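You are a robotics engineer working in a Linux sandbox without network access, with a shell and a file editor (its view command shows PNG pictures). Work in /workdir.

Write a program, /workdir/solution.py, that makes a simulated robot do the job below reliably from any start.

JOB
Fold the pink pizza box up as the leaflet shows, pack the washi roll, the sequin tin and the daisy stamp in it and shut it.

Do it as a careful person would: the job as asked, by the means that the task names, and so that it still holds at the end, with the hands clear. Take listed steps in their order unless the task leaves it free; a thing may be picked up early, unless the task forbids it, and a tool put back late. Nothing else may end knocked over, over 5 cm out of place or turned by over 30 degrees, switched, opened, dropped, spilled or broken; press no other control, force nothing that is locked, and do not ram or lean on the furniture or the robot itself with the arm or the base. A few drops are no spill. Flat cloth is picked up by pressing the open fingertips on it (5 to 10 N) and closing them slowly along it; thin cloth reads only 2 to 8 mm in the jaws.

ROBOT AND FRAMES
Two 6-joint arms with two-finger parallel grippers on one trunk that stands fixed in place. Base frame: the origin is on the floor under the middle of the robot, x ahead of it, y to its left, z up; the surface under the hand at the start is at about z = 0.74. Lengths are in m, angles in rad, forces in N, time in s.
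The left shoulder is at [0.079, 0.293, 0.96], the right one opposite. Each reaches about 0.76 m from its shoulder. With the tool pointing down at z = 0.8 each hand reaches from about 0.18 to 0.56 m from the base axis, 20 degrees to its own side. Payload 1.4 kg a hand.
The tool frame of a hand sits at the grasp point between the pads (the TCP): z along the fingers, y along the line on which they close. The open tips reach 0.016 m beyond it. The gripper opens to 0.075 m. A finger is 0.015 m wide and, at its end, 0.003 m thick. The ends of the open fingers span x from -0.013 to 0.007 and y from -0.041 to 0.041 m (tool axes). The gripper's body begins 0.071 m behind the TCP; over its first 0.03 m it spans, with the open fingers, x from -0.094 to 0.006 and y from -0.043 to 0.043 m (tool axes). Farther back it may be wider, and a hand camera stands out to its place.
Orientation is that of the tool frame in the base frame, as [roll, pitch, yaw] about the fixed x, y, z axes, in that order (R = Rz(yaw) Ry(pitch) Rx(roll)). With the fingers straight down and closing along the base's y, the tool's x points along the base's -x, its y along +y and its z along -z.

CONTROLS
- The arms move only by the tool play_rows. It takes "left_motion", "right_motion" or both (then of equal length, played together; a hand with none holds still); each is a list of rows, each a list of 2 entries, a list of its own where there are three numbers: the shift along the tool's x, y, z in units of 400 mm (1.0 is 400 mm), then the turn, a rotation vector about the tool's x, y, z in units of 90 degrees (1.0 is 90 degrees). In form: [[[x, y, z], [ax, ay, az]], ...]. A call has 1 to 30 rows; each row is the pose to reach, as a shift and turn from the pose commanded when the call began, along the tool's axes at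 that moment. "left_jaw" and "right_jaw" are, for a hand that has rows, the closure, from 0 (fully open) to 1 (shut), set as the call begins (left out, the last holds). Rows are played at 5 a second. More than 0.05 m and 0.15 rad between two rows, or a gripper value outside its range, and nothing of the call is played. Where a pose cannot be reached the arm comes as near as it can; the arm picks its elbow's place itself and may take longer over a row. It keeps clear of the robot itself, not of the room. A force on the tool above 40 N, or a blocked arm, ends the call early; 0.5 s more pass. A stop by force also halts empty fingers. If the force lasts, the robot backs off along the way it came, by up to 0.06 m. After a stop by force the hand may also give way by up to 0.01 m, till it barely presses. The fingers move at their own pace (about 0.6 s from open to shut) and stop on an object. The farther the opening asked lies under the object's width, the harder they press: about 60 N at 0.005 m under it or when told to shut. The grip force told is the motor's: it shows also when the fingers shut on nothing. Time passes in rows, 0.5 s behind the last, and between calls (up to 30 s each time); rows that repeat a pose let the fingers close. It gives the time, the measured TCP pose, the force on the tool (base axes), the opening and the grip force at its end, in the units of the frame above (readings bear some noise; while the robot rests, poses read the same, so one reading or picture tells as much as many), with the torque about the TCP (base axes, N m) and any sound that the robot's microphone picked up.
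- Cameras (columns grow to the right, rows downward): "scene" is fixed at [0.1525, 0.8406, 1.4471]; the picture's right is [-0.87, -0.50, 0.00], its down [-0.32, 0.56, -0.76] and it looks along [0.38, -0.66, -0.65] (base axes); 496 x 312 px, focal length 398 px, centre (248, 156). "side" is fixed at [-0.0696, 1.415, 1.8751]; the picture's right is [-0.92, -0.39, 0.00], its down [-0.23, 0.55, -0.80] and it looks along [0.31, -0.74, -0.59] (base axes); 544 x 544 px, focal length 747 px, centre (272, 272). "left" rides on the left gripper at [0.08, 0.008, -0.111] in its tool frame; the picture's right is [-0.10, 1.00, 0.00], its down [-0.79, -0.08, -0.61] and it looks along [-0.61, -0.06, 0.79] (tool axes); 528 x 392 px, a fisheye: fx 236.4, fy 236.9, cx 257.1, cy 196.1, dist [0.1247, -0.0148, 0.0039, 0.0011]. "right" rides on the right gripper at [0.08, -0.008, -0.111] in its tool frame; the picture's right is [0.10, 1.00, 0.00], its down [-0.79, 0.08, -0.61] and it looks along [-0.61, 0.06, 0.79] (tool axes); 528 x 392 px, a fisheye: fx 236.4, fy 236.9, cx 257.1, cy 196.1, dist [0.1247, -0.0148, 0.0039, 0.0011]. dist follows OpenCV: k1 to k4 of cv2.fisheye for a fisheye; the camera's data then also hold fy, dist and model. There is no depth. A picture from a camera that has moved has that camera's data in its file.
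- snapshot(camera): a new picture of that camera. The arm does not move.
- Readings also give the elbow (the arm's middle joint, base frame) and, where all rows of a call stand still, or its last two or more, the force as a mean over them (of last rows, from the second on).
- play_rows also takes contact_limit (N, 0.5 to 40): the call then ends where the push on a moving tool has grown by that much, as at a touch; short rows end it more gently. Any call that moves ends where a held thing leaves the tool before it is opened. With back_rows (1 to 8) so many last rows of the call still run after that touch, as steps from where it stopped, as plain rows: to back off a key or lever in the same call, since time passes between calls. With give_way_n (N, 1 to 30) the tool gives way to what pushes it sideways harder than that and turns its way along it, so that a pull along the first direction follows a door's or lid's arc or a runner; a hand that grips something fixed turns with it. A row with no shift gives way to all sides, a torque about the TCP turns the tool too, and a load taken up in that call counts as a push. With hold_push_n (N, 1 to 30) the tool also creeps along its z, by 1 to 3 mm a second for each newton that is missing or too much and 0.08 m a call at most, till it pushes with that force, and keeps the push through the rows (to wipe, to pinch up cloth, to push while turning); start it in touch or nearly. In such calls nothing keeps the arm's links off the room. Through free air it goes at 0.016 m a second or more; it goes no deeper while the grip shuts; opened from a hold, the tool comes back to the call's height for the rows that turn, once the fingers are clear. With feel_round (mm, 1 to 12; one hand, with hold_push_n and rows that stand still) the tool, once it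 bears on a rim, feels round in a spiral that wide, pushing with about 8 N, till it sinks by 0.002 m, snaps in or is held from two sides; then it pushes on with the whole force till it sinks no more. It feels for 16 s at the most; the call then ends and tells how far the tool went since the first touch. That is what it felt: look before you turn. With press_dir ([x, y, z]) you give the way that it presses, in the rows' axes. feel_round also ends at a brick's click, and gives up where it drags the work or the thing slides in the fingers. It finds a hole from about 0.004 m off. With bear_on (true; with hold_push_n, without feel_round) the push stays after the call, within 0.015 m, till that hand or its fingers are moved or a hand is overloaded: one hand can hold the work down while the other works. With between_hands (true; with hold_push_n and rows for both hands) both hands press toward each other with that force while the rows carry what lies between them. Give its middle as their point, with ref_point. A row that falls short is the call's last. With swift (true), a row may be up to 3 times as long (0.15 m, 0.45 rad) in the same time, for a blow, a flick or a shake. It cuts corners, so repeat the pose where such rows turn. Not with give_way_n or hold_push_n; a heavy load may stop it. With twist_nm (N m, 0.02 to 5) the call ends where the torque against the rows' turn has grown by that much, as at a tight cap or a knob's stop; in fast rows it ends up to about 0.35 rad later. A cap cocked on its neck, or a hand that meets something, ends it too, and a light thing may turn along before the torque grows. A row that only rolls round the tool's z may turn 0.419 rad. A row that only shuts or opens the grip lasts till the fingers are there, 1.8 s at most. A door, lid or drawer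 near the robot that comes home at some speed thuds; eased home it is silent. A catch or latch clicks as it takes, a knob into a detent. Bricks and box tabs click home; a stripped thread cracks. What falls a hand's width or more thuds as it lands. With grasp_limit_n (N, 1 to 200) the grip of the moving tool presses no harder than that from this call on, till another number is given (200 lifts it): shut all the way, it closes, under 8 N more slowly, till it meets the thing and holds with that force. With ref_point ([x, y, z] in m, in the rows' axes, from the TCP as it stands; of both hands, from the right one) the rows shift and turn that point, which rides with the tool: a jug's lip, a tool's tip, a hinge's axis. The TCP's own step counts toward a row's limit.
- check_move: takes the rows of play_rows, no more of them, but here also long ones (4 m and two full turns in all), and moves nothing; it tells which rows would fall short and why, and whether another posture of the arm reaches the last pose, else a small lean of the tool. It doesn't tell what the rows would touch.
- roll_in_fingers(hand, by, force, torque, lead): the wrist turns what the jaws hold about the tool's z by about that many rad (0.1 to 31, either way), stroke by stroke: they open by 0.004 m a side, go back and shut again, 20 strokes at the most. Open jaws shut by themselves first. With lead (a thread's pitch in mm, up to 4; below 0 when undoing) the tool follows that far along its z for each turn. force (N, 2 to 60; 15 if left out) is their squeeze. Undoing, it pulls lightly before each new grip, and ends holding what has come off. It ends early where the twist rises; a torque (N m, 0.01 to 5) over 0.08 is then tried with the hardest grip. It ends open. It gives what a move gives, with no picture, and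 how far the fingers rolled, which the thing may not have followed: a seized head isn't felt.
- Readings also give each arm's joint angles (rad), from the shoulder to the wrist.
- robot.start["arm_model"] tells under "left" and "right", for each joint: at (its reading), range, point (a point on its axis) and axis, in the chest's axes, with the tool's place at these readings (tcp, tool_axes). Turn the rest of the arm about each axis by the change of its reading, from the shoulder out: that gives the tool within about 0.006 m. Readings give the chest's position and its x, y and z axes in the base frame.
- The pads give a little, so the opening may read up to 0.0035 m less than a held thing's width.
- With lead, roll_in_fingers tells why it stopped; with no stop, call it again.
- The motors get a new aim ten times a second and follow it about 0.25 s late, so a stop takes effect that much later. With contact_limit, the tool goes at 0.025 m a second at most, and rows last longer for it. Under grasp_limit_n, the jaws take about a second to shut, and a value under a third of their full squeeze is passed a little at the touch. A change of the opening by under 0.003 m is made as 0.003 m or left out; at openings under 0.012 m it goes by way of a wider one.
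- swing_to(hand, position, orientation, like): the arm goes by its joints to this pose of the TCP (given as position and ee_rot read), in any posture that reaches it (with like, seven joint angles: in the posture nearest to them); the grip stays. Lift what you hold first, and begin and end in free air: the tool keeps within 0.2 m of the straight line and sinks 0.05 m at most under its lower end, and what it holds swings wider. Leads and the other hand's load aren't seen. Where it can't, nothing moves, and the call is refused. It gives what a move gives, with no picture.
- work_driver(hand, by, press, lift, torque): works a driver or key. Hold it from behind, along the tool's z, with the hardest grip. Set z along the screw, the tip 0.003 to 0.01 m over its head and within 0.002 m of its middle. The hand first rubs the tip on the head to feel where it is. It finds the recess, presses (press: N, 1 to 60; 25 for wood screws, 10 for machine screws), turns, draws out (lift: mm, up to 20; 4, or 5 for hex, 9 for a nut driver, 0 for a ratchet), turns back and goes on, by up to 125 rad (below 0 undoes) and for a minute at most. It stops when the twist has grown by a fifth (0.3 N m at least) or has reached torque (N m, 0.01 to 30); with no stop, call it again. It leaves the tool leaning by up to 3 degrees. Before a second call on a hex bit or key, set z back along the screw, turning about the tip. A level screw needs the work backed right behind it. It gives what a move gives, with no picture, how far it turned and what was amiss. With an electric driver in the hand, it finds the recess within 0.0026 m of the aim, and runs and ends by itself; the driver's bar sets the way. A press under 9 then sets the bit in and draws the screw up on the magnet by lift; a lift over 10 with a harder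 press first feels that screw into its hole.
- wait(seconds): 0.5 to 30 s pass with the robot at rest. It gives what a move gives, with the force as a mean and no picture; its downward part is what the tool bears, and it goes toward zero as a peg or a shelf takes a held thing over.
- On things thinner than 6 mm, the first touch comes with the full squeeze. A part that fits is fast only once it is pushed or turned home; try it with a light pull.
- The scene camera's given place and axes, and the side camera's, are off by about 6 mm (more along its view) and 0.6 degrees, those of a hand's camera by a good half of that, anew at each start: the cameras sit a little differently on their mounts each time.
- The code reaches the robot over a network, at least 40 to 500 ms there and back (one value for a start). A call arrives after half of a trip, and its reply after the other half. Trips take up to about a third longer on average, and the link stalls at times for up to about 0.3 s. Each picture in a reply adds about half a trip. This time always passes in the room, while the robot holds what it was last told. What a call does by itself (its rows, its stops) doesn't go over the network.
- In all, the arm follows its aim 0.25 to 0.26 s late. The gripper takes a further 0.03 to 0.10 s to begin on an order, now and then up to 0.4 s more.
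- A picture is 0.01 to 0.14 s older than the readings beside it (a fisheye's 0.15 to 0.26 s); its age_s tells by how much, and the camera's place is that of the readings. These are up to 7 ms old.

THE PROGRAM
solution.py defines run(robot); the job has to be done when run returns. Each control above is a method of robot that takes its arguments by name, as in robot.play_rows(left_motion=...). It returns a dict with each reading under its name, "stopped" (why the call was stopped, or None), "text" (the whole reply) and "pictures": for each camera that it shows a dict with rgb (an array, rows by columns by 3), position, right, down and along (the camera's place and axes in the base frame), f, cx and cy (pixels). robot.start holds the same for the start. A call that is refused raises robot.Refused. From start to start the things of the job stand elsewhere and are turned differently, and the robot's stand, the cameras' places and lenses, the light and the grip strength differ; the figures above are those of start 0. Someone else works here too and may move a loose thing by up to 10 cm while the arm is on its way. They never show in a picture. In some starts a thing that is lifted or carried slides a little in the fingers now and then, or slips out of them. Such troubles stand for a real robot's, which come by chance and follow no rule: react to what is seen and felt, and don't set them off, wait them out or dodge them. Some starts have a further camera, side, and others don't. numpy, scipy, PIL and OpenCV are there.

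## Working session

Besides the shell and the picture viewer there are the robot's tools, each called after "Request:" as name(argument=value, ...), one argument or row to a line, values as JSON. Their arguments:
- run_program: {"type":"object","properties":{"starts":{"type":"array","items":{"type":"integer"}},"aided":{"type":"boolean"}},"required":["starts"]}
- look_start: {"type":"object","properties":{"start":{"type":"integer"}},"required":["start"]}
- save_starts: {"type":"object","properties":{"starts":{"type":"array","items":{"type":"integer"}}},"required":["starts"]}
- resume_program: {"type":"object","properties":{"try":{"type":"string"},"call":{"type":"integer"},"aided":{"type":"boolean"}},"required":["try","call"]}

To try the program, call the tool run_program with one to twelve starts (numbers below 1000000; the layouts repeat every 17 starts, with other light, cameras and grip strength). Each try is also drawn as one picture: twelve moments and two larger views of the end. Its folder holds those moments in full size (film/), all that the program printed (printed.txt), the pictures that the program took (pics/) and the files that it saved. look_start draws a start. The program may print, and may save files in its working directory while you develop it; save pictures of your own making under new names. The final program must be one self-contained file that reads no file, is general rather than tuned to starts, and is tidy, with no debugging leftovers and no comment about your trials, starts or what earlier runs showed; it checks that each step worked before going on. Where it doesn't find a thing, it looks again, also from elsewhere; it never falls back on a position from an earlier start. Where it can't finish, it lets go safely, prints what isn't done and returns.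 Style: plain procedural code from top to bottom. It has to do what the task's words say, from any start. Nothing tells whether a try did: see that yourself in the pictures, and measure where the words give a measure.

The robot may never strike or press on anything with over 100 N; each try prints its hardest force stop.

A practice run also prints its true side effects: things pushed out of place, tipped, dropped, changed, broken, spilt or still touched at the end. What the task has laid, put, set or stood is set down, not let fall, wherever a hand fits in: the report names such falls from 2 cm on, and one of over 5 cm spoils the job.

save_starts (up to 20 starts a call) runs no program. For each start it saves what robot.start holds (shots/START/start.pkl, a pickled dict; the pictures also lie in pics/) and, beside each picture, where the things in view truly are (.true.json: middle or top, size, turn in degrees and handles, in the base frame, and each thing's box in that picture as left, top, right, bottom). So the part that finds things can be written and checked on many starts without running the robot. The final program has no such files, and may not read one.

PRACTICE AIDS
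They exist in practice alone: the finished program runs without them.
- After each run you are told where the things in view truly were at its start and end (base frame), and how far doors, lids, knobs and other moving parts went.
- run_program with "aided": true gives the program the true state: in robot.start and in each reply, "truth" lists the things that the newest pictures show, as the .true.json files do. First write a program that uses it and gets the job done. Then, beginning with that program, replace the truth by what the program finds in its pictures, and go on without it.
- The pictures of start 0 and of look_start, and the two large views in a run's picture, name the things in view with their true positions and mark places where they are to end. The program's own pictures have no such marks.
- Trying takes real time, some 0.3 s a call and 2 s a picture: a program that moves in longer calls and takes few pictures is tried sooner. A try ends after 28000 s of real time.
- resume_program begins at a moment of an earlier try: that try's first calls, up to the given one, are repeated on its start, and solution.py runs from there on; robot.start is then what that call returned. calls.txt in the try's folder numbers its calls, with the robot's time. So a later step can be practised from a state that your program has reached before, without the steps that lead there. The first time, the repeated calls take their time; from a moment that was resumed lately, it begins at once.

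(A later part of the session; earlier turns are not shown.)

Request:
resume_program(
  try="067_start14",
  call=362,
  aided=true,
)

```text
start 14: the program ran to its end; ended at 1003 s after 21 calls; force stops 0; side effects: none; picture: runs/069_start14/film.png
truly, at the start (base frame, m): pink pizza box middle [0.46, 0.279, 0.741], turned -160.0 degrees; washi roll middle [0.593, -0.082, 0.752], turned 99.0 degrees; pink pizza box inside top [0.461, 0.277, 0.743], turned -160.0 degrees; sequin tin middle [0.518, -0.07, 0.752], turned 111.0 degrees; daisy stamp middle [0.45, -0.101, 0.753], turned 91.0 degrees; pink pizza box right back ear middle [0.398, 0.157, 0.741], turned to 0.0 degrees (shut 90.0, open 0.0); pink pizza box right side middle [0.366, 0.244, 0.741], turned to -0.0 degrees (shut 90.0, open 0.0); goods tray middle [0.52, -0.082, 0.746], turned 99.0 degrees; pink pizza box right lid wing middle [0.439, 0.075, 0.741], turned to 0.0 degrees (shut 90.0, open 0.0); pink pizza box right front ear middle [0.333, 0.333, 0.741], turned to -0.0 degrees (shut 90.0, open 0.0); pink pizza box back wall middle [0.492, 0.191, 0.741], turned to -0.0 degrees (shut 90.0, open 0.0); pink pizza box lid flap middle [0.551, 0.03, 0.741], turned to 0.0 degrees (shut 90.0, open 0.0); pink pizza box lid middle [0.522, 0.108, 0.741], turned to 0.0 degrees (shut 90.0, open 0.0); pink pizza box front wall middle [0.428, 0.366, 0.741], turned to -0.0 degrees (shut 90.0, open 0.0); pink pizza box wall top middle [0.419, 0.392, 0.741], turned to -0.0 degrees (shut 90.0, open 0.0); pink pizza box inner wall middle [0.41, 0.417, 0.741], turned to 0.0 degrees (shut 90.0, open 0.0)
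truly, at the end (base frame, m): pink pizza box middle [0.42, 0.172, 0.741], turned 7.0 degrees; washi roll middle [0.593, -0.082, 0.752], turned 99.0 degrees; sequin tin middle [0.518, -0.07, 0.752], turned 111.0 degrees; daisy stamp middle [0.45, -0.101, 0.753], turned 91.0 degrees; pink pizza box wall top middle [0.428, 0.106, 0.79], turned to 86.0 degrees (shut 90.0, open 0.0); pink pizza box left front ear middle [0.381, 0.1, 0.766], turned to 89.6 degrees (shut 90.0, open 0.0); pink pizza box front wall middle [0.428, 0.103, 0.766], turned to 89.4 degrees (shut 90.0, open 0.0); pink pizza box inner wall middle [0.427, 0.11, 0.766], turned to 93.2 degrees (shut 90.0, open 0.0); pink pizza box lid flap middle [0.427, 0.114, 0.763], turned to 86.5 degrees (shut 90.0, open 0.0); pink pizza box lid middle [0.419, 0.177, 0.786], turned to 93.5 degrees (shut 90.0, open 0.0); pink pizza box left lid wing middle [0.348, 0.166, 0.768], turned to 88.9 degrees (shut 90.0, open 0.0); pink pizza box left side middle [0.344, 0.162, 0.766], turned to 89.6 degrees (shut 90.0, open 0.0); pink pizza box right side middle [0.496, 0.181, 0.766], turned to 89.6 degrees (shut 90.0, open 0.0); pink pizza box left back ear middle [0.362, 0.231, 0.766], turned to 89.5 degrees (shut 90.0, open 0.0); pink pizza box back wall middle [0.411, 0.24, 0.766], turned to 89.5 degrees (shut 90.0, open 0.0); goods tray middle [0.52, -0.082, 0.746], turned 99.0 degrees
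truly, parts that move: pink pizza box right back ear turns from 90 (shut) to 0 (open) degrees: 0 at the start, 0 to 90 on the way, 89.5 at the end; pink pizza box right side turns from 90 (shut) to 0 (open) degrees: -0 at the start, -0 to 89.6 on the way, 89.6 at the end; pink pizza box right lid wing turns from 90 (shut) to 0 (open) degrees: 0 at the start, 0 to 89.7 on the way, 89.7 at the end; pink pizza box right front ear turns from 90 (shut) to 0 (open) degrees: -0 at the start, -0 to -0 on the way, -0 at the end; pink pizza box back wall turns from 90 (shut) to 0 (open) degrees: -0 at the start, -0 to 90.5 on the way, 89.5 at the end; pink pizza box lid flap turns from 90 (shut) to 0 (open) degrees: 0 at the start, 0 to 113.7 on the way, 86.5 at the end; pink pizza box lid turns from 90 (shut) to 0 (open) degrees: 0 at the start, 0 to 93.5 on the way, 93.5 at the end; pink pizza box front wall turns from 90 (shut) to 0 (open) degrees: -0 at the start, -0 to 89.4 on the way, 89.4 at the end
[363 930s] on bw=90 lid=63 flap=54 box 420,172,7 est+1+1-0 |l at 1,28,75.8 err 1.3,-0.1,-1.6 F [ 1 -1  2] |r at -1,-72,98.8 err -0.9,-0.9,-1.2 F [0 0 2]
[365 934s] backstop bw=90 lid=63 flap=54 box 420,172,7 est+1+1-0 |l at -1,61,58.8 err -1.3,-0.4,0.8 F [-3  0  4] |r at -1,-72,97.9 err -0.8,-1.2,-2.1 F [-1  1  2]
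[366 935s] tucked bw=90 lid=66 flap=67 box 420,172,7 est+1+1-0 |r at -1,-71,85.5 err -1.2,-2.8,-5.5 F [-2 -3  2]
[367 937s] tucked bw=90 lid=68 flap=84 box 420,172,7 est+1+1-0 |r at -1,-66,77.7 err -1.2,-2.9,-6.3 F [-8 -6  1]
[368 938s] tucked bw=90 lid=72 flap=88 box 420,172,7 est+1+1-0 |r at 1,-62,76.6 err 0.6,-5.5,-1.4 F [-7 -9  3]
[369 940s] tucked bw=90 lid=72 flap=108 box 420,172,7 est+1+1-0 |r at 2,-57,69.5 err 1.7,-5.1,-4.5 F [-6 -7  2]
[370 942s] tucked bw=90 lid=78 flap=114 box 420,172,7 est+1+1-0 |r at 1,-56,58.8 err 0.7,-2.7,-5.2 F [ 1 -4  2]
[371 943s] tucked bw=90 lid=81 flap=113 box 420,172,7 est+1+1-0 |r at 0,-55,50.8 err 0.2,-1.0,-2.2 F [ 1 -2  3]
[372 946s] away bw=90 lid=90 flap=91 box 420,172,7 est+1+1-0 |l at -2,58,55.6 err -1.6,-2.7,-2.4 F [ 1  1 13] |r at 1,-87,66.4 err 0.6,-1.7,-3.6 F [ 6  3 -2]
[373 948s] above bw=90 lid=90 flap=90 box 420,172,7 est+1+1-0 |l at -2,58,55.5 err -1.6,-2.8,-2.5 F [ 0  1 12] |r at -1,-37,99.2 err -1.3,2.6,-0.8 F [-8 -5  0]
[374 951s] shut bw=90 lid=93 flap=88 box 420,171,7 est+1+2-0 |l at -1,58,54.9 err -1.4,-2.9,-3.1 F [ 1  1 12] |r at -5,-50,47.5 err -5.0,-4.5,-3.5 F [-1  0  5]
[376 961s] waited bw=90 lid=93 flap=87 box 420,171,7 est+1+2-0 |l at -1,58,54.9 err -1.3,-2.8,-3.1 F [ 0  1 12] |r at -5,-50,46.4 err -4.8,-4.7,-4.6 F [ 1  0 11]
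[380 972s] off bw=90 lid=94 flap=86 box 420,172,7 est+1+1-0
[381 1002s] later bw=90 lid=94 flap=86 box 420,172,7 est+1+1-0
```

```bash
cd /workdir; for r in 017 020 024 028 036 038 039 044 048; do echo "#### $r"; tail -n +3 runs/${r}_start14/solution.py | grep -v "^    try: \|^    finally"; done
```

```text
#### 017
def run(robot):
    rig=begin(robot)
FLAT=[(0,y) for y in (-145,-95,-45,0,45,93,140,185,225)]+[(x,y) for x in (-100,100) for y in (-45,0,45)]
def work(rig):
    rig.x[SLOT['box']]=truth_box(rig.robot.truth)
    travel(rig,left=parked('left'),right=parked('right'))
    print(look(rig,'scene'))
    learn_arms(rig);tell(rig,'learnt')
    goal=np.array([0.35,0.21,-90*DEG])
    for k in range(4):
        slide_once(rig,goal,FLAT);tell(rig,'slid')
        print(look(rig,'left','right'));tell(rig,'seen')
        e=rig.x[SLOT['box']]-goal
        if np.hypot(e[0],e[1])<0.01 and abs(e[2])<4*DEG: break
    mark(rig,'placed')
#### 020
def run(robot):
    rig=begin(robot,('017_start14','placed'))
FLAT=[(0,y) for y in (-145,-95,-45,0,45,93,140,185,225)]+[(x,y) for x in (-100,100) for y in (-45,0,45)]
def work(rig):
    print(look(rig,'scene','left','right',reach=0.1));tell(rig,'seen')
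    goal=np.array([0.35,0.21,-90*DEG])
    for k in range(4):
        slide_once(rig,goal,FLAT);tell(rig,'slid')
        print(look(rig,'left','right','scene',reach=0.1));tell(rig,'seen')
        e=rig.x[SLOT['box']]-goal;e[2]=(e[2]+np.pi)%(2*np.pi)-np.pi
        if np.hypot(e[0],e[1])<0.01 and abs(e[2])<4*DEG: break
    mark(rig,'placed')
#### 024
def run(robot):
    rig=begin(robot,('020_start14','placed'))
def work(rig):
    B=box_pose(rig.x);bx=B[:3,0];by=B[:3,1]
    P=lambda x,y,z:apply(B,np.array([x,y,z])*MM)
    hold_down(rig,'right',(95,5),22);tell(rig,'hold',['right'])
    get_under(rig,'left',P(-124.8,5,0),bx);tell(rig,'under',['left'])
    grip=max([grip_on('left side',(-108,0),(1,0),s) for s in (1,-1)],key=lambda g:joint_room('left',gripping(bent(rig,{'left side':35}),g)))
    rig.x=bent(rig,{'left side':35})
    go(rig,'left',gripping(rig.x,grip),swing=0.05,step=0.004,push=NO_PUSH);tell(rig,'pose',['left'])
    lift_off(rig,'right');travel(rig,right=parked('right'));tell(rig,'off',['left'])
    set_jaw(rig,'left',0);tell(rig,'pinch',['left']);print(rig.reply['left_finger_gap'],rig.reply['left_gripper_force'])
    for a in (90,130,143):
        bend(rig,'left',grip,{'left side':a},push=-3*Z);tell(rig,f'bend {a}',['left'])
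    take(rig,'scene')
    rig.robot.wait(seconds=10)
    bend(rig,'left',grip,{'left side':84},push=-8*Z);tell(rig,f'back',['left'])
    mark(rig,'left_up')
    for t in (8,12,16,20):
        tilt_by(rig,'left',grip,'left side',t);tell(rig,f'tilt {t} {tz(rig,"right side")}',['left'])
    take(rig,'scene')
#### 028
def run(robot):
    rig=begin(robot,('024_start14','left_up'))
def work(rig):
    loosen(rig,'box',[.008,.008,.04]);forget(rig,'left side',3*DEG)
    travel(rig,jaws={'right':0},right=easy_pose('right',apply(box_pose(rig.x),(0.13,0,0.09)),30))
    print(look(rig,'right'));tell(rig,'seen',['left'])
    B=box_pose(rig.x);bx=B[:3,0];by=B[:3,1]
    P=lambda x,y,z:apply(B,np.array([x,y,z])*MM)
    bear(rig,left=-18*Z)
    get_under(rig,'right',P(124.8,0,0),-bx);tell(rig,'under',['left','right'])
    go(rig,'right',shovel('right',P(110,0,8),-bx,55,0.03),swing=0.05,step=0.004,push=NO_PUSH);tell(rig,'flat',['right'])
    let_go(rig,'left');tell(rig,'let go')
    hold_down(rig,'left',(-25,0),16);tell(rig,'held',['left'])
    rig.x=bent(rig,{'right side':15})
    for a,l,F in ((60,(55,50),4),(100,(50,45),4),(130,(45,40),4.5),(145,(40,40),7)):
        sweep(rig,'right','right side',(112,0),{'right side':a},-bx,l,F,0.03);tell(rig,f'sweep {a}',['right'])
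    take(rig,'scene')
    rig.robot.wait(seconds=10)
    sweep(rig,'right','right side',(112,0),{'right side':65},-bx,(40,40),0,0.03);tell(rig,f'back',['right'])
    lift_off(rig,'right');lift_off(rig,'left')
    rig.x=bent(rig,{'right side':82,'left side':82});loosen(rig,'box',[.008,.008,.04])
    for h in ('left side','right side'): forget(rig,h,4*DEG)
    print(look(rig,'left','right','scene'));tell(rig,'seen');print(crease(rig,'left side'),crease(rig,'right side'))
    mark(rig,'sides')
#### 036
def run(robot):
    rig=begin(robot,('028_start14','sides'))
LEFT=[grip_on('left side',(-108,0),(1,0),s) for s in (1,-1)]
def relook(rig):
    stand_back(rig);loosen(rig,'box',[.003,.003,.02]);print(round(look(rig,'left','right'),2),end=' ')
def ear(rig,name,hand,s,spot):
    side=name.split()[0]+' side';sx=-1 if 'left' in name else 1;sy=-1 if 'front' in name else 1
    g=grip_on(name,(sx*109,sy*103),(-sx,0),s)
    hold_down(rig,other(hand),spot,4)
    a=reach_of(rig,hand,g,name,148)
    pinch(rig,hand,g);tell(rig,'pinch',[hand])
    bend(rig,hand,g,{name:a});tell(rig,'bent %d'%a,[hand])
    rig.robot.wait(seconds=8)
    bend(rig,hand,g,{name:a*0.59})
    let_go(rig,hand);lift_off(rig,other(hand));relook(rig);tell(rig,'done')
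def work(rig):
    relook(rig)
    carry(rig,'left',LEFT,(.35,.3,-100),(.41,.375,-154));relook(rig);tell(rig,'carried')
    ear(rig,'left front ear','left',-1,(30,180))
    ear(rig,'right front ear','left',-1,(15,185))
    mark(rig,'front_ears')
    carry(rig,'left',LEFT,(.35,.34,-120),(.35,.33,-60),(.37,.33,-10));relook(rig);tell(rig,'carried')
    ear(rig,'left back ear','left',-1,(45,-140))
    ear(rig,'right back ear','left',-1,(-45,-140))
    mark(rig,'ears')
    g=max(LEFT,key=lambda g:joint_room('left',gripping(rig.x,g)))
    pinch(rig,'left',g)
    for a,w in ((65,0.5),(90,.5),(65,15),(84,.5),(90,.5),(90,10),(100,10)):
        bend(rig,'left',g,{'left side':a});rig.robot.wait(seconds=w);tell(rig,'held',keys=['Ls']);set_jaw(rig,'left',.06);rig.robot.wait(seconds=2);tell(rig,'rest',keys=['Ls'])
        bend(rig,'left',g,{'left side':angles(rig)['Ls']});set_jaw(rig,'left',0)
#### 038
def run(robot):
    rig=begin(robot,('036_start14','ears'))
LEFT=[grip_on('left side',(-108,0),(1,0),s) for s in (1,-1)]
K=['Ls','Rs','Lfe','Rfe','fw','top','in','bw','lid']
def relook(rig):
    stand_back(rig);loosen(rig,'box',[.003,.003,.02]);print(round(look(rig,'left','right'),2),end=' ')
def work(rig):
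    B=box_pose(rig.x);inward=B[:3,1]
    hold_down(rig,'left',(0,20),20)
    get_under(rig,'right',apply(B,(0,-.1693,0)),inward);tell(rig,'under',['right'],K)
    rig.x=bent(rig,{'front wall':8})
    go(rig,'right',shovel('right',apply(B,(0,-.155,.012)),inward,50,.03),step=.004,swing=.06,push=NO_PUSH);tell(rig,'flat',['right'],K)
    for a,l,f in ((40,(50,50),2.2),(70,(50,45),2.2),(92,(45,45),3)):
        sweep(rig,'right','inner wall',(0,-152),{'front wall':a},inward,l,f);tell(rig,'swept %d'%a,['right'],K)
    rig.robot.wait(seconds=8)
    sweep(rig,'right','inner wall',(0,-152),{'front wall':48},inward,(45,50),0);tell(rig,'back',['right'],K)
    go(rig,'right',shifted(rig.aim['right'],-inward*.04));lift_off(rig,'left',.12)
    rig.x=bent(rig,{'front wall':55});loosen(rig,'front wall',5*DEG)
    go(rig,'right',raised('right',rig.aim['right'],.14))
    travel(rig,.14,jaws={'left':0,'right':0},left=easy_pose('left',(.33,.42,.89)),right=easy_pose('right',(.33,.03,.89)))
    print(look(rig,'left','right'),crease(rig,'front wall'));tell(rig,'rest',[],K)
    mark(rig,'front')
#### 039
def run(robot):
    rig=begin(robot,('038_start14','front'))
LEFT=[grip_on('left side',(-108,0),(1,0),s) for s in (1,-1)]
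K=['Ls','Rs','Lfe','Rfe','fw','top','in','bw','lid']
def relook(rig):
    travel(rig,.14,jaws={'left':0,'right':0},left=easy_pose('left',(.36,.32,.89)),right=easy_pose('right',(.33,-.03,.89)))
    loosen(rig,'box',[.003,.003,.02]);print(round(look(rig,'left','right'),2),end=' ')
def work(rig):
    travel(rig,.14,right=easy_pose('right',(.33,-.1,.89)))
    carry(rig,'left',LEFT,(.34,.175,3));relook(rig);tell(rig,'carried',[],K)
    B=box_pose(rig.x);inward=B[:3,1];h='right'
    hold_down(rig,'left',(0,105),15)
    mark(rig,'held')
    gap=.042
    def at(fw,th,lean,d=150):
        fr=placed_panels(bent(rig,{'front wall':fw,'wall top':th/2,'inner wall':th/2}))['inner wall']
        return shovel(h,apply(fr,(0,-d*MM,-BOARD/2)),inward,lean,-gap-.002),fr[:3,2]
    t=at(50,0,35)[0]
    travel(rig,.1,jaws={h:jaw_for(gap)},right=shifted(t,-inward*.03))
    def seg(a,b,n):
        rows=np.linspace(a,b,n+1)[1:];P=[at(*r[:3]) for r in rows]
        follow(rig,{h:[p[0] for p in P]},{h:[p[1]*r[3]-Z*r[4] for p,r in zip(P,rows)]});tell(rig,str(b),[h],K)
    go(rig,h,t,step=.008)
    keys=[(50,0,35,0,0),(90,0,30,1.5,0),(90,30,25,5,2),(90,60,20,6,1),(90,90,10,6,0),(90,115,5,6,0),(90,135,0,6,1)]
    for a,b in zip(keys,keys[1:]): seg(a,b,8)
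    rig.robot.snapshot(camera='scene');rig.robot.snapshot(camera='right')
    for g,z in ((.03,30),(.02,26),(.012,22),(0,20)):
        go(rig,h,hand_pose(h,apply(B,(0,-.0706+max(g,.009)/2,z*MM)),-Z,inward),jaw=jaw_for(g),step=.004,push=NO_PUSH,rest=4);tell(rig,'squeeze %.3f'%rig.reply['right_finger_gap'],[h],K)
    set_jaw(rig,h,.04);tell(rig,'open',[h],K)
    lift_off(rig,h,.1);lift_off(rig,'left');relook(rig);tell(rig,'done')
    mark(rig,'rolled')
#### 044
def run(robot):
    rig=begin(robot,('039_start14','held'))
LEFT=[grip_on('left side',(-108,0),(1,0),s) for s in (1,-1)]
K=['Ls','Rs','Lfe','Rfe','fw','top','in','bw']
def relook(rig):
    travel(rig,.14,jaws={'left':0,'right':0},left=easy_pose('left',(.36,.32,.89)),right=easy_pose('right',(.33,-.03,.89)))
    loosen(rig,'box',[.003,.003,.02]);print(round(look(rig,'left','right'),2),end=' ')
def work(rig):
    B=box_pose(rig.x);inward=B[:3,1];h='right'
    gap=.046
    def ease(t): return max([t@pose(rot=turn(Y,s*20*DEG)) for s in (1,-1)],key=lambda m:joint_room(h,m))
    def at(fw,th,lean,d=160):
        top=min(.65*th,95)
        fr=placed_panels(bent(rig,{'front wall':fw,'wall top':top,'inner wall':th-top}))['inner wall']
        return ease(shovel(h,apply(fr,(0,-d*MM,-BOARD/2)),inward,lean,-gap-.002)),fr[:3,2]
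    t=at(50,0,35)[0]
    travel(rig,.1,jaws={h:jaw_for(gap)},right=shifted(t,-inward*.03))
    def seg(a,b,n):
        rows=np.linspace(a,b,n+1)[1:];P=[at(*r[:3]) for r in rows]
        follow(rig,{h:[p[0] for p in P]},{h:[inward*r[3]-Z*r[4] for p,r in zip(P,rows)]});
    go(rig,h,t,step=.008)
    keys=[(50,0,35,0,0),(90,0,30,.5,0),(90,30,25,3.2,2.8),(90,60,20,2,5),(90,80,12,-1.5,6),(90,100,6,-3.5,5.5),(90,135,0,-4,4)]
    for a,b in zip(keys,keys[1:]): seg(a,b,8)
    def T(t): tell(rig,t+' %.4f %.0f'%(rig.reply['right_finger_gap'],rig.reply['right_gripper_force']),[h],K)
    def quiet(f,*a,**k):
        try: f(*a,**k)
        except Slip: pass
    go(rig,h,ease(hand_pose(h,apply(B,(0,-.0706+.015,.024)),-Z,inward)),jaw=jaw_for(.032),step=.004,push=NO_PUSH,rest=2);T('in')
    lift_off(rig,'left')
    quiet(set_jaw,rig,h,0,5);T('shut')
    for k in range(3):
        quiet(set_jaw,rig,h,.013,4);T('loose')
        quiet(go,rig,h,shifted(rig.aim[h],-Z*.004),step=.002,push=-3*Z);T('down')
        quiet(set_jaw,rig,h,0,5);T('shut')
    bear(rig,right=NO_PUSH)
    set_jaw(rig,h,.04);tell(rig,'open',[h],K)
    lift_off(rig,h,.1);rig.x=bent(rig,{'front wall':90,'wall top':90,'inner wall':90,'left side':90,'right side':90,'left front ear':90,'right front ear':90});relook(rig);tell(rig,'done')
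    mark(rig,'rolled')
#### 048
def run(robot):
    rig=begin(robot,('044_start14','rolled'))
K=['Ls','Rs','Lbe','Rbe','fw','top','in','bw','lid','Lw','Rw','flap']
FRONT=SimpleNamespace(panel='front wall',pose=pose((0,-.097,.0033),np.array([np.cross(Z,Y),Z,Y]).T@turn(Y,-28*DEG)))
def both(rig,grips,angles,place=None):
    goal=bent(rig,angles,None if place is None else (place[0],place[1],place[2]*DEG));xs=states(rig.x,goal)
    follow(rig,{h:[gripping(x,g) for x in xs] for h,g in grips.items()},rest=2);rig.x=goal
def work(rig):
    T=lambda t,h=('left','right'):tell(rig,t,h,K)
    pinch(rig,'right',FRONT);T('pinched',['right'])
    both(rig,{'right':FRONT},{},(.465,.172,31));T('moved',['right'])
    B=box_pose(rig.x);inward=-B[:3,1]
    travel(rig,.1,jaws={'left':0},left=easy_pose('left',(.33,.40,.90)))
    loosen(rig,'box',[.003,.003,.03]);print(look(rig,'left'));T('looked',[])
    B=box_pose(rig.x);inward=-B[:3,1];level=rig.aim['right']
    edge=B@pose((0,-.0692,0));pitched=edge@pose(rot=turn(X,6*DEG))@inverse(edge)@level
    go(rig,'right',pitched,swing=.03,rest=2);T('pitched',['right']);print(tz(rig,'lid flap'))
    S=lambda y,z:shovel('left',apply(B,(0,y*MM,z*MM)),inward,50,.05)
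    travel(rig,.1,jaws={'left':jaw_for(.05)},left=S(300,9))
    go(rig,'left',S(268,9),step=.006);T('under');print(tz(rig,'lid flap'))
    go(rig,'right',level,swing=.03,rest=2);T('level');print(tz(rig,'lid flap'))
    rig.x=bent(rig,{'back wall':3})
    sweep(rig,'left','flap',(0,270),{'back wall':45},inward,(50,45),1,.05);T('45')
    sweep(rig,'left','flap',(0,270),{'back wall':95},inward,(45,45),1,.025);T('91')
    robot=rig.robot;robot.wait(seconds=6);T('waited')
    sweep(rig,'left','flap',(0,270),{'back wall':45},inward,(45,35),0,.025);T('back')
    go(rig,'left',backed(rig.aim['left'],.03),step=.01);T('off')
    rig.x=bent(rig,{'back wall':53})
    travel(rig,.2,jaws={'left':0},left=easy_pose('left',(.30,.36,.96)))
    loosen(rig,'box',[.003,.003,.03]);loosen(rig,'back wall',.08);print(look(rig,'left','scene'),crease(rig,'back wall'));T('looked',[])
    mark(rig,'back')
```

```bash
cd /workdir; for r in 020 024 028 036 038 044 048; do echo "#### $r"; cut -c1-170 runs/${r}_start14/printed.txt | tail -22; done
```

```text
#### 020
0.8504983388704319
[31 76s] seen  box 387,248,-120 est+4+1+1
{'left': array([-0.1   ,  0.    ,  0.0028]), 'right': array([0.1   , 0.    , 0.0028])} 16 16 [350. 210. -90.]
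[38 98s] slid  box 364,215,-100 est-14-5+10
0.7871621621621622
[41 98s] seen  box 364,215,-100 est+3+1+0
{'left': array([-0.1   ,  0.    ,  0.0028]), 'right': array([0.1   , 0.    , 0.0028])} 6 6 [350. 210. -90.]
[48 116s] slid  box 357,210,-96 est-7+0+6
0.7837837837837838
[51 116s] seen  box 357,210,-96 est+3+1+0
{'left': array([-0.1   ,  0.    ,  0.0028]), 'right': array([0.1   , 0.    , 0.0028])} 3 3 [350. 210. -90.]
[58 134s] slid  box 356,209,-95 est-6+1+5
0.7837837837837838
[61 134s] seen  box 356,209,-95 est+4+1+0
{'left': array([-0.1   ,  0.    ,  0.0028]), 'right': array([0.1   , 0.    , 0.0028])} 3 3 [350. 210. -90.]
[68 150s] slid  box 357,208,-95 est-7+2+5
0.7601351351351351
[71 150s] seen  box 357,208,-95 est+3+1+1
MARK placed call 71
#### 024
[74 158s] hold  box 357,208,-95 est+3+1+1 |r at 91,3,3.4 err 1.0,-4.6,-1.7 F [ 1 -2 27]
[80 174s] under Ls=2 Rs=8 bw=2 Rw=1 box 357,207,-95 tilt 8 est+3+2+1 |l at -99,1,24.9 err 3.8,-1.6,-0.4 F [-4  1 -3]
[81 177s] pose Ls=2 Rs=3 Rw=1 box 357,207,-95 tilt 3 est+3+2+1 |l at -103,3,18.1 err -0.4,3.4,-1.4 F [ 3 -3  2]
[84 186s] off Ls=2 Rs=2 box 356,206,-94 tilt 3 est+4+3-0 |l at -103,1,18.0 err -0.3,1.1,-1.5 F [ 1 -2  2]
[85 188s] pinch Ls=32 Rs=1 box 353,201,-94 est+7+8-0 |l at -99,-1,23.5 err 3.7,-1.4,4.0 F [ 2 -4  3]
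0.002 58.8
[86 191s] bend 90 Ls=87 Rs=1 box 351,197,-95 est+9+12+1 |l at -68,-2,37.4 err 8.1,-2.2,4.5 F [0 4 4]
[87 194s] bend 130 Ls=130 Rs=1 box 354,202,-96 est+6+7+2 |l at -51,1,30.9 err 5.3,1.2,5.4 F [ 0 -3  7]
[88 196s] bend 143 Ls=141 Rs=1 Lfe=-6 Lbe=-6 box 354,202,-96 est+6+7+2 |l at -46,2,27.1 err 5.3,1.7,6.8 F [-1 -3 11]
[91 210s] back Ls=84 Rs=1 Lfe=-1 Lbe=-1 box 351,213,-94 est+9-4-0 |l at -83,-3,37.5 err -3.4,-3.2,4.8 F [-1 -5 13]
MARK left_up call 91
[92 212s] tilt 8 2 Ls=76 Rs=1 Lfe=-1 Lbe=-1 box 351,213,-94 est+9-4-0 |l at -88,-3,36.6 err -3.7,-2.9,4.6 F [-1 -6 14]
[93 213s] tilt 12 2 Ls=72 Rs=1 Lfe=-1 Lbe=-1 box 351,213,-94 est+9-4-0 |l at -90,-3,36.4 err -3.8,-3.0,5.0 F [-1 -5 13]
[94 214s] tilt 16 2 Ls=68 Rs=1 Lfe=-1 Lbe=-1 box 351,213,-94 est+9-4-0 |l at -92,-3,35.4 err -3.8,-2.9,4.8 F [ 0 -6 14]
[95 215s] tilt 20 2 Ls=64 Rs=1 Lfe=-1 Lbe=-1 box 351,213,-94 est+9-4-0 |l at -94,-3,34.6 err -4.0,-2.8,4.9 F [-1 -3 14]
#### 028
0.6095890410958904
[93 214s] seen Ls=84 Rs=1 Lfe=-1 Lbe=-1 box 351,213,-94 est+3+2+0 |l at -77,3,37.5 err -3.3,-3.4,4.8 F [ 1 -6 13]
[100 236s] under Ls=92 Rs=1 Lfe=-1 Lbe=-1 fw=1 bw=2 Lw=1 box 351,215,-95 tilt 8 est+3-0+1 |l at -79,4,37.7 err -4.6,-2.5,5.0 F [-1 -3 23] |r at 100,-6,25.3 err -2.2,-3.6,
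[101 239s] flat Ls=88 Rs=1 Lfe=-1 Lbe=-1 fw=2 Rw=1 box 351,215,-95 tilt 4 est+3-0+1 |r at 104,2,17.6 err 2.9,1.6,-2.7 F [ 2 -3  3]
[104 244s] let go Ls=84 Rs=1 Lfe=-1 Lbe=-1 fw=1 Rw=1 box 352,215,-95 tilt 3 est+2-0+1
[107 251s] held Ls=84 Rs=10 Lfe=-1 fw=1 box 352,215,-95 est+2-0+1 |l at -23,4,5.7 err 1.5,-2.0,2.5 F [ 0 -2 24]
[108 254s] sweep 60 Ls=84 Rs=45 Lfe=-1 fw=1 box 352,215,-95 est+2-0+1 |r at 92,0,36.5 err 6.5,0.0,-6.4 F [ 7 -1 -5]
[109 257s] sweep 100 Ls=84 Rs=98 Lfe=-1 fw=1 box 352,215,-95 est+2-0+1 |r at 62,-1,44.8 err 1.2,-0.6,-2.5 F [ 8 -3  3]
[110 259s] sweep 130 Ls=84 Rs=132 Lfe=-1 box 352,215,-95 est+2-0+1 |r at 43,-1,36.8 err -0.3,-1.0,-2.3 F [ 8 -3  4]
[111 261s] sweep 145 Ls=84 Rs=139 Lfe=-1 Rfe=-8 Rbe=-8 box 352,215,-95 est+2-0+1 |r at 40,-1,33.7 err 2.9,-0.7,1.1 F [ 9 -2 10]
[114 276s] back Ls=84 Rs=84 Lfe=-1 Rfe=-1 Rbe=-1 box 352,216,-95 est+2-1+1 |r at 83,-0,40.3 err 1.3,-0.2,-2.3 F [-4  4 -2]
0.6716867469879518
[121 284s] seen Ls=84 Rs=84 Lfe=-1 Rfe=-1 Rbe=-1 box 352,216,-95 est+3+0+0
86.03153805755862 87.23230450552086
MARK sides call 121
#### 036
[189 471s] bent 148 Ls=87 Rs=84 Lfe=86 Rfe=87 Lbe=147 Lw=1 box 369,328,-11 tilt 1 est+2+2+1 |l at -58,38,34.9 err 0.5,3.7,0.0 F [ 2  3 -2]
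0.61 [199 495s] done Ls=85 Rs=84 Lfe=86 Rfe=87 Lbe=87 box 369,329,-11 est+3+1+0
gap 0.0022 58.8
[205 514s] pinch Rs=88 Lfe=86 Rfe=87 Lbe=87 box 369,329,-11 est+3+1+0 |l at 78,102,31.6 err 0.9,-0.9,-2.3 F [1 0 3]
[207 522s] bent 148 Ls=85 Rs=88 Lfe=86 Rfe=87 Lbe=87 Rbe=145 box 368,330,-10 tilt 1 est+4+0-1 |l at 56,38,32.7 err -2.0,3.7,-1.9 F [4 2 0]
0.59 [217 546s] done Ls=85 Rs=84 Lfe=86 Rfe=87 Lbe=87 Rbe=86 box 368,330,-10 est+3+2+0
MARK ears call 217
gap 0.0022 59.1
[222 560s] held Ls=64 box 364,331,-10 tilt 1 est+7+1+0
[224 565s] rest Ls=68 box 364,331,-10 est+7+1+0
[228 572s] held Ls=90 box 369,332,-10 tilt 1 est+2-0+0
[230 577s] rest Ls=85 box 369,332,-10 est+2-0+0
[234 598s] held Ls=65 box 367,332,-10 est+4-0+0
[236 603s] rest Ls=68 box 367,332,-10 est+4-0+0
[240 610s] held Ls=84 box 368,333,-10 est+3-1+0
[242 615s] rest Ls=84 box 368,333,-10 est+3-1+0
[246 621s] held Ls=90 box 369,333,-10 est+2-1+0
[248 626s] rest Ls=85 box 369,333,-10 est+2-1+0
[252 641s] held Ls=90 box 369,333,-10 est+2-1+0
[254 646s] rest Ls=85 box 369,333,-10 est+2-1+0
[258 662s] held Ls=92 box 394,331,-11 tilt 2 est-23+1+1
[260 667s] rest Ls=85 box 394,331,-11 est-23+1+1
#### 038
[224 568s] under Ls=85 Rs=84 Lfe=86 Rfe=87 fw=5 top=3 in=2 bw=0 lid=0 box 368,330,-10 est+3+2+0 |r at -3,-156,15.2 err -1.0,-8.6,-10.1 F [ 0 -5  2]
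[225 570s] flat Ls=85 Rs=84 Lfe=86 Rfe=87 fw=6 top=3 in=2 bw=0 lid=0 box 368,330,-10 est+3+2+0 |r at 0,-150,16.8 err 0.2,-4.7,-6.7 F [-4 -4  2]
[226 573s] swept 40 Ls=85 Rs=84 Lfe=86 Rfe=87 fw=35 top=8 in=7 bw=0 lid=0 box 368,330,-10 est+3+2+0 |r at 1,-123,67.5 err 0.8,-0.4,0.5 F [ 0 -2 -3]
[227 576s] swept 70 Ls=85 Rs=84 Lfe=87 Rfe=87 fw=70 top=6 in=6 bw=0 lid=0 box 368,330,-10 est+3+2+0 |r at 0,-83,94.3 err 0.0,3.1,3.2 F [-3 -8  1]
[228 577s] swept 92 Ls=85 Rs=84 Lfe=90 Rfe=90 fw=90 top=8 in=7 bw=0 lid=0 box 368,330,-10 est+3+2+0 |r at 0,-50,102.1 err 0.0,5.2,5.5 F [-4 -9  1]
[230 589s] back Ls=85 Rs=84 Lfe=87 Rfe=88 fw=51 top=1 in=1 bw=0 lid=0 box 368,330,-10 est+3+2+0 |r at 0,-118,70.3 err 0.4,-3.4,-5.1 F [ 2  6 -1]
0.6762589928057554 48.83959375906948
[237 601s] rest Ls=85 Rs=84 Lfe=87 Rfe=88 fw=50 in=1 bw=0 lid=-0 box 368,330,-10 est+2+2+0
MARK front call 237
#### 044
[260 661s] in 0.0322 2 Ls=90 Rs=90 Lfe=90 Rfe=90 fw=88 top=95 in=51 bw=1 box 336,178,3 tilt 1 est+2+2+0 |r at -3,-59,21.2 err -2.5,-3.4,-2.8 F [-4 -7 -1]
[263 669s] shut 0.0085 59 Ls=88 Rs=88 Lfe=90 Rfe=90 fw=90 top=73 in=107 bw=-1 box 339,197,3 est-1-17+0 |r at 1,-52,27.2 err 0.7,3.9,3.2 F [0 0 1]
[264 671s] loose 0.0133 0 Ls=88 Rs=88 Lfe=90 Rfe=90 fw=90 top=76 in=103 bw=-0 box 338,196,3 est+0-16+0 |r at 0,-52,26.9 err 0.3,4.0,2.9 F [-1 -2  0]
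[265 672s] down 0.0135 0 Ls=89 Rs=89 Lfe=90 Rfe=90 fw=90 top=80 in=99 bw=-0 box 338,189,3 est+0-9+0 |r at -6,-60,7.9 err -5.7,-4.0,-12.1 F [1 1 2]
   [266] ['heard: click, click']
[266 675s] shut 0.0085 59 Ls=89 Rs=89 Lfe=90 Rfe=90 fw=90 top=80 in=100 bw=0 box 338,188,3 est+0-8+0 |r at -5,-60,7.7 err -5.5,-4.0,-12.3 F [-1 -2  5]
[267 677s] loose 0.0135 0 Ls=89 Rs=89 Lfe=90 Rfe=90 fw=90 top=80 in=99 bw=-0 box 338,188,3 est+0-8+0 |r at -6,-60,6.0 err -5.6,-4.6,-14.0 F [ 0 -2  3]
[268 678s] down 0.0133 0 Ls=89 Rs=89 Lfe=90 Rfe=90 fw=90 top=80 in=99 bw=-0 box 338,188,3 est+0-8+0 |r at -5,-60,5.7 err -5.5,-4.8,-10.3 F [0 0 4]
[269 680s] shut 0.0085 59 Ls=89 Rs=89 Lfe=90 Rfe=90 fw=90 top=81 in=100 bw=0 box 338,188,3 est+0-8+0 |r at -5,-60,6.5 err -5.5,-3.9,-9.5 F [-1 -1  6]
[270 682s] loose 0.0133 0 Ls=89 Rs=89 Lfe=90 Rfe=90 fw=90 top=81 in=98 bw=0 box 338,188,3 est+0-8+0 |r at -5,-59,6.2 err -4.9,-3.7,-9.8 F [ 0 -2  4]
[271 684s] down 0.0133 0 Ls=89 Rs=89 Lfe=90 Rfe=90 fw=90 top=81 in=98 bw=-0 box 338,188,3 est+0-8+0 |r at -4,-59,5.9 err -4.4,-3.7,-6.1 F [0 0 5]
[272 686s] shut 0.0085 59 Ls=89 Rs=89 Lfe=90 Rfe=90 fw=90 top=82 in=99 bw=0 box 338,189,3 est+0-9+0 |r at -4,-59,6.1 err -4.3,-3.2,-5.9 F [1 2 7]
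[274 689s] open Ls=89 Rs=89 Lfe=90 Rfe=90 fw=90 top=81 in=98 bw=0 box 338,195,3 est+0-15+0 |r at -4,-64,7.0 err -4.4,-8.4,-5.0 F [0 0 0]
   [278] ['taken: ']
   [279] ['taken: ']
0.76 [279 697s] done Ls=89 Rs=89 Lfe=90 Lbe=87 Rbe=85 fw=90 top=81 box 338,195,3 est+2+1-0
MARK rolled call 279
#### 048
gap 0.0086 58.6
[282 706s] pinched Ls=89 Rs=89 Lbe=87 Rbe=85 fw=90 top=81 in=100 bw=-0 lid=0 Rw=1 box 339,197,3 est+1-1-0 |r at 0,-66,27.2 err 0.5,-0.1,-2.0 F [-4 -6  0]
[283 710s] moved Ls=89 Rs=89 Lbe=87 Rbe=85 fw=90 top=81 in=100 bw=-0 lid=0 Lw=1 box 464,173,31 est+1-1+0 |r at -0,-67,27.4 err -0.1,-1.2,-1.8 F [-9 -2 -1]
0.617363344051447
[285 712s] looked Ls=89 Rs=89 Lbe=87 Rbe=85 fw=90 top=81 in=100 bw=-0 lid=0 flap=0 box 464,172,31 est+2+1-0
[286 715s] pitched Ls=89 Rs=89 Lbe=87 Rbe=85 fw=90 top=81 in=100 bw=-1 lid=0 flap=0 box 465,171,31 tilt 6 est+1+2-0 |r at -1,-72,28.0 err -0.5,-1.9,-1.3 F [9 2 0]
31
[288 721s] under Ls=89 Rs=89 Lbe=87 fw=90 top=81 in=100 lid=-0 Lw=1 Rw=1 flap=0 box 465,171,31 tilt 6 est+1+2-0 |l at -2,251,27.0 err -2.4,-1.0,-1.1 F [ 2  3 -3] |r at -1
33
[289 723s] level Ls=89 Rs=89 Lbe=87 fw=90 top=81 in=100 lid=3 Lw=1 Rw=1 flap=0 box 465,172,31 est+1+1-0 |l at -2,251,26.9 err -2.0,-1.1,-1.3 F [ 3  3 -3] |r at -1,-69,28.
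19
[290 726s] 45 Ls=89 Rs=89 Lbe=87 fw=90 top=81 in=100 lid=13 Lw=1 Rw=1 flap=2 box 464,172,31 tilt 1 est+2+1-0 |l at -1,192,161.4 err -1.2,-2.7,1.3 F [-1  1 -3] |r at -1,-6
[291 729s] 91 Ls=89 Rs=89 fw=90 top=81 in=100 bw=86 lid=11 Lw=1 Rw=1 flap=2 box 464,171,31 est+2+2-0 |l at -3,43,207.8 err -3.4,-1.0,-2.6 F [-4  3 -1] |r at -2,-69,27.6 e
[292 736s] waited Ls=89 Rs=89 fw=90 top=81 in=100 bw=88 lid=10 Lw=1 Rw=1 flap=2 box 464,171,31 est+2+2-0 |l at -3,43,207.8 err -3.4,-1.0,-2.6 F [-4  3 -1] |r at -2,-69,27
[293 739s] back Ls=89 Rs=89 Lbe=88 fw=90 top=81 in=100 lid=1 Lw=1 Rw=1 flap=2 box 464,171,31 est+2+2-0 |l at -1,202,147.2 err -1.4,-0.3,-2.5 F [ 0 -1  2] |r at -2,-69,27.
[294 741s] off Ls=89 Rs=89 Lbe=88 Rbe=86 fw=90 top=81 in=100 bw=42 lid=0 flap=2 box 464,171,31 est+2+2-0 |l at -2,218,173.5 err -1.9,-0.8,-0.7 F [ 0 -1 -2] |r at -2,-69,2
0.521613832853026 43.38410966530742
[297 744s] looked Ls=89 Rs=89 Lbe=88 Rbe=86 fw=90 top=81 in=100 bw=42 lid=0 Lw=1 flap=2 box 463,171,31 est+0+3-0
MARK back call 297
```

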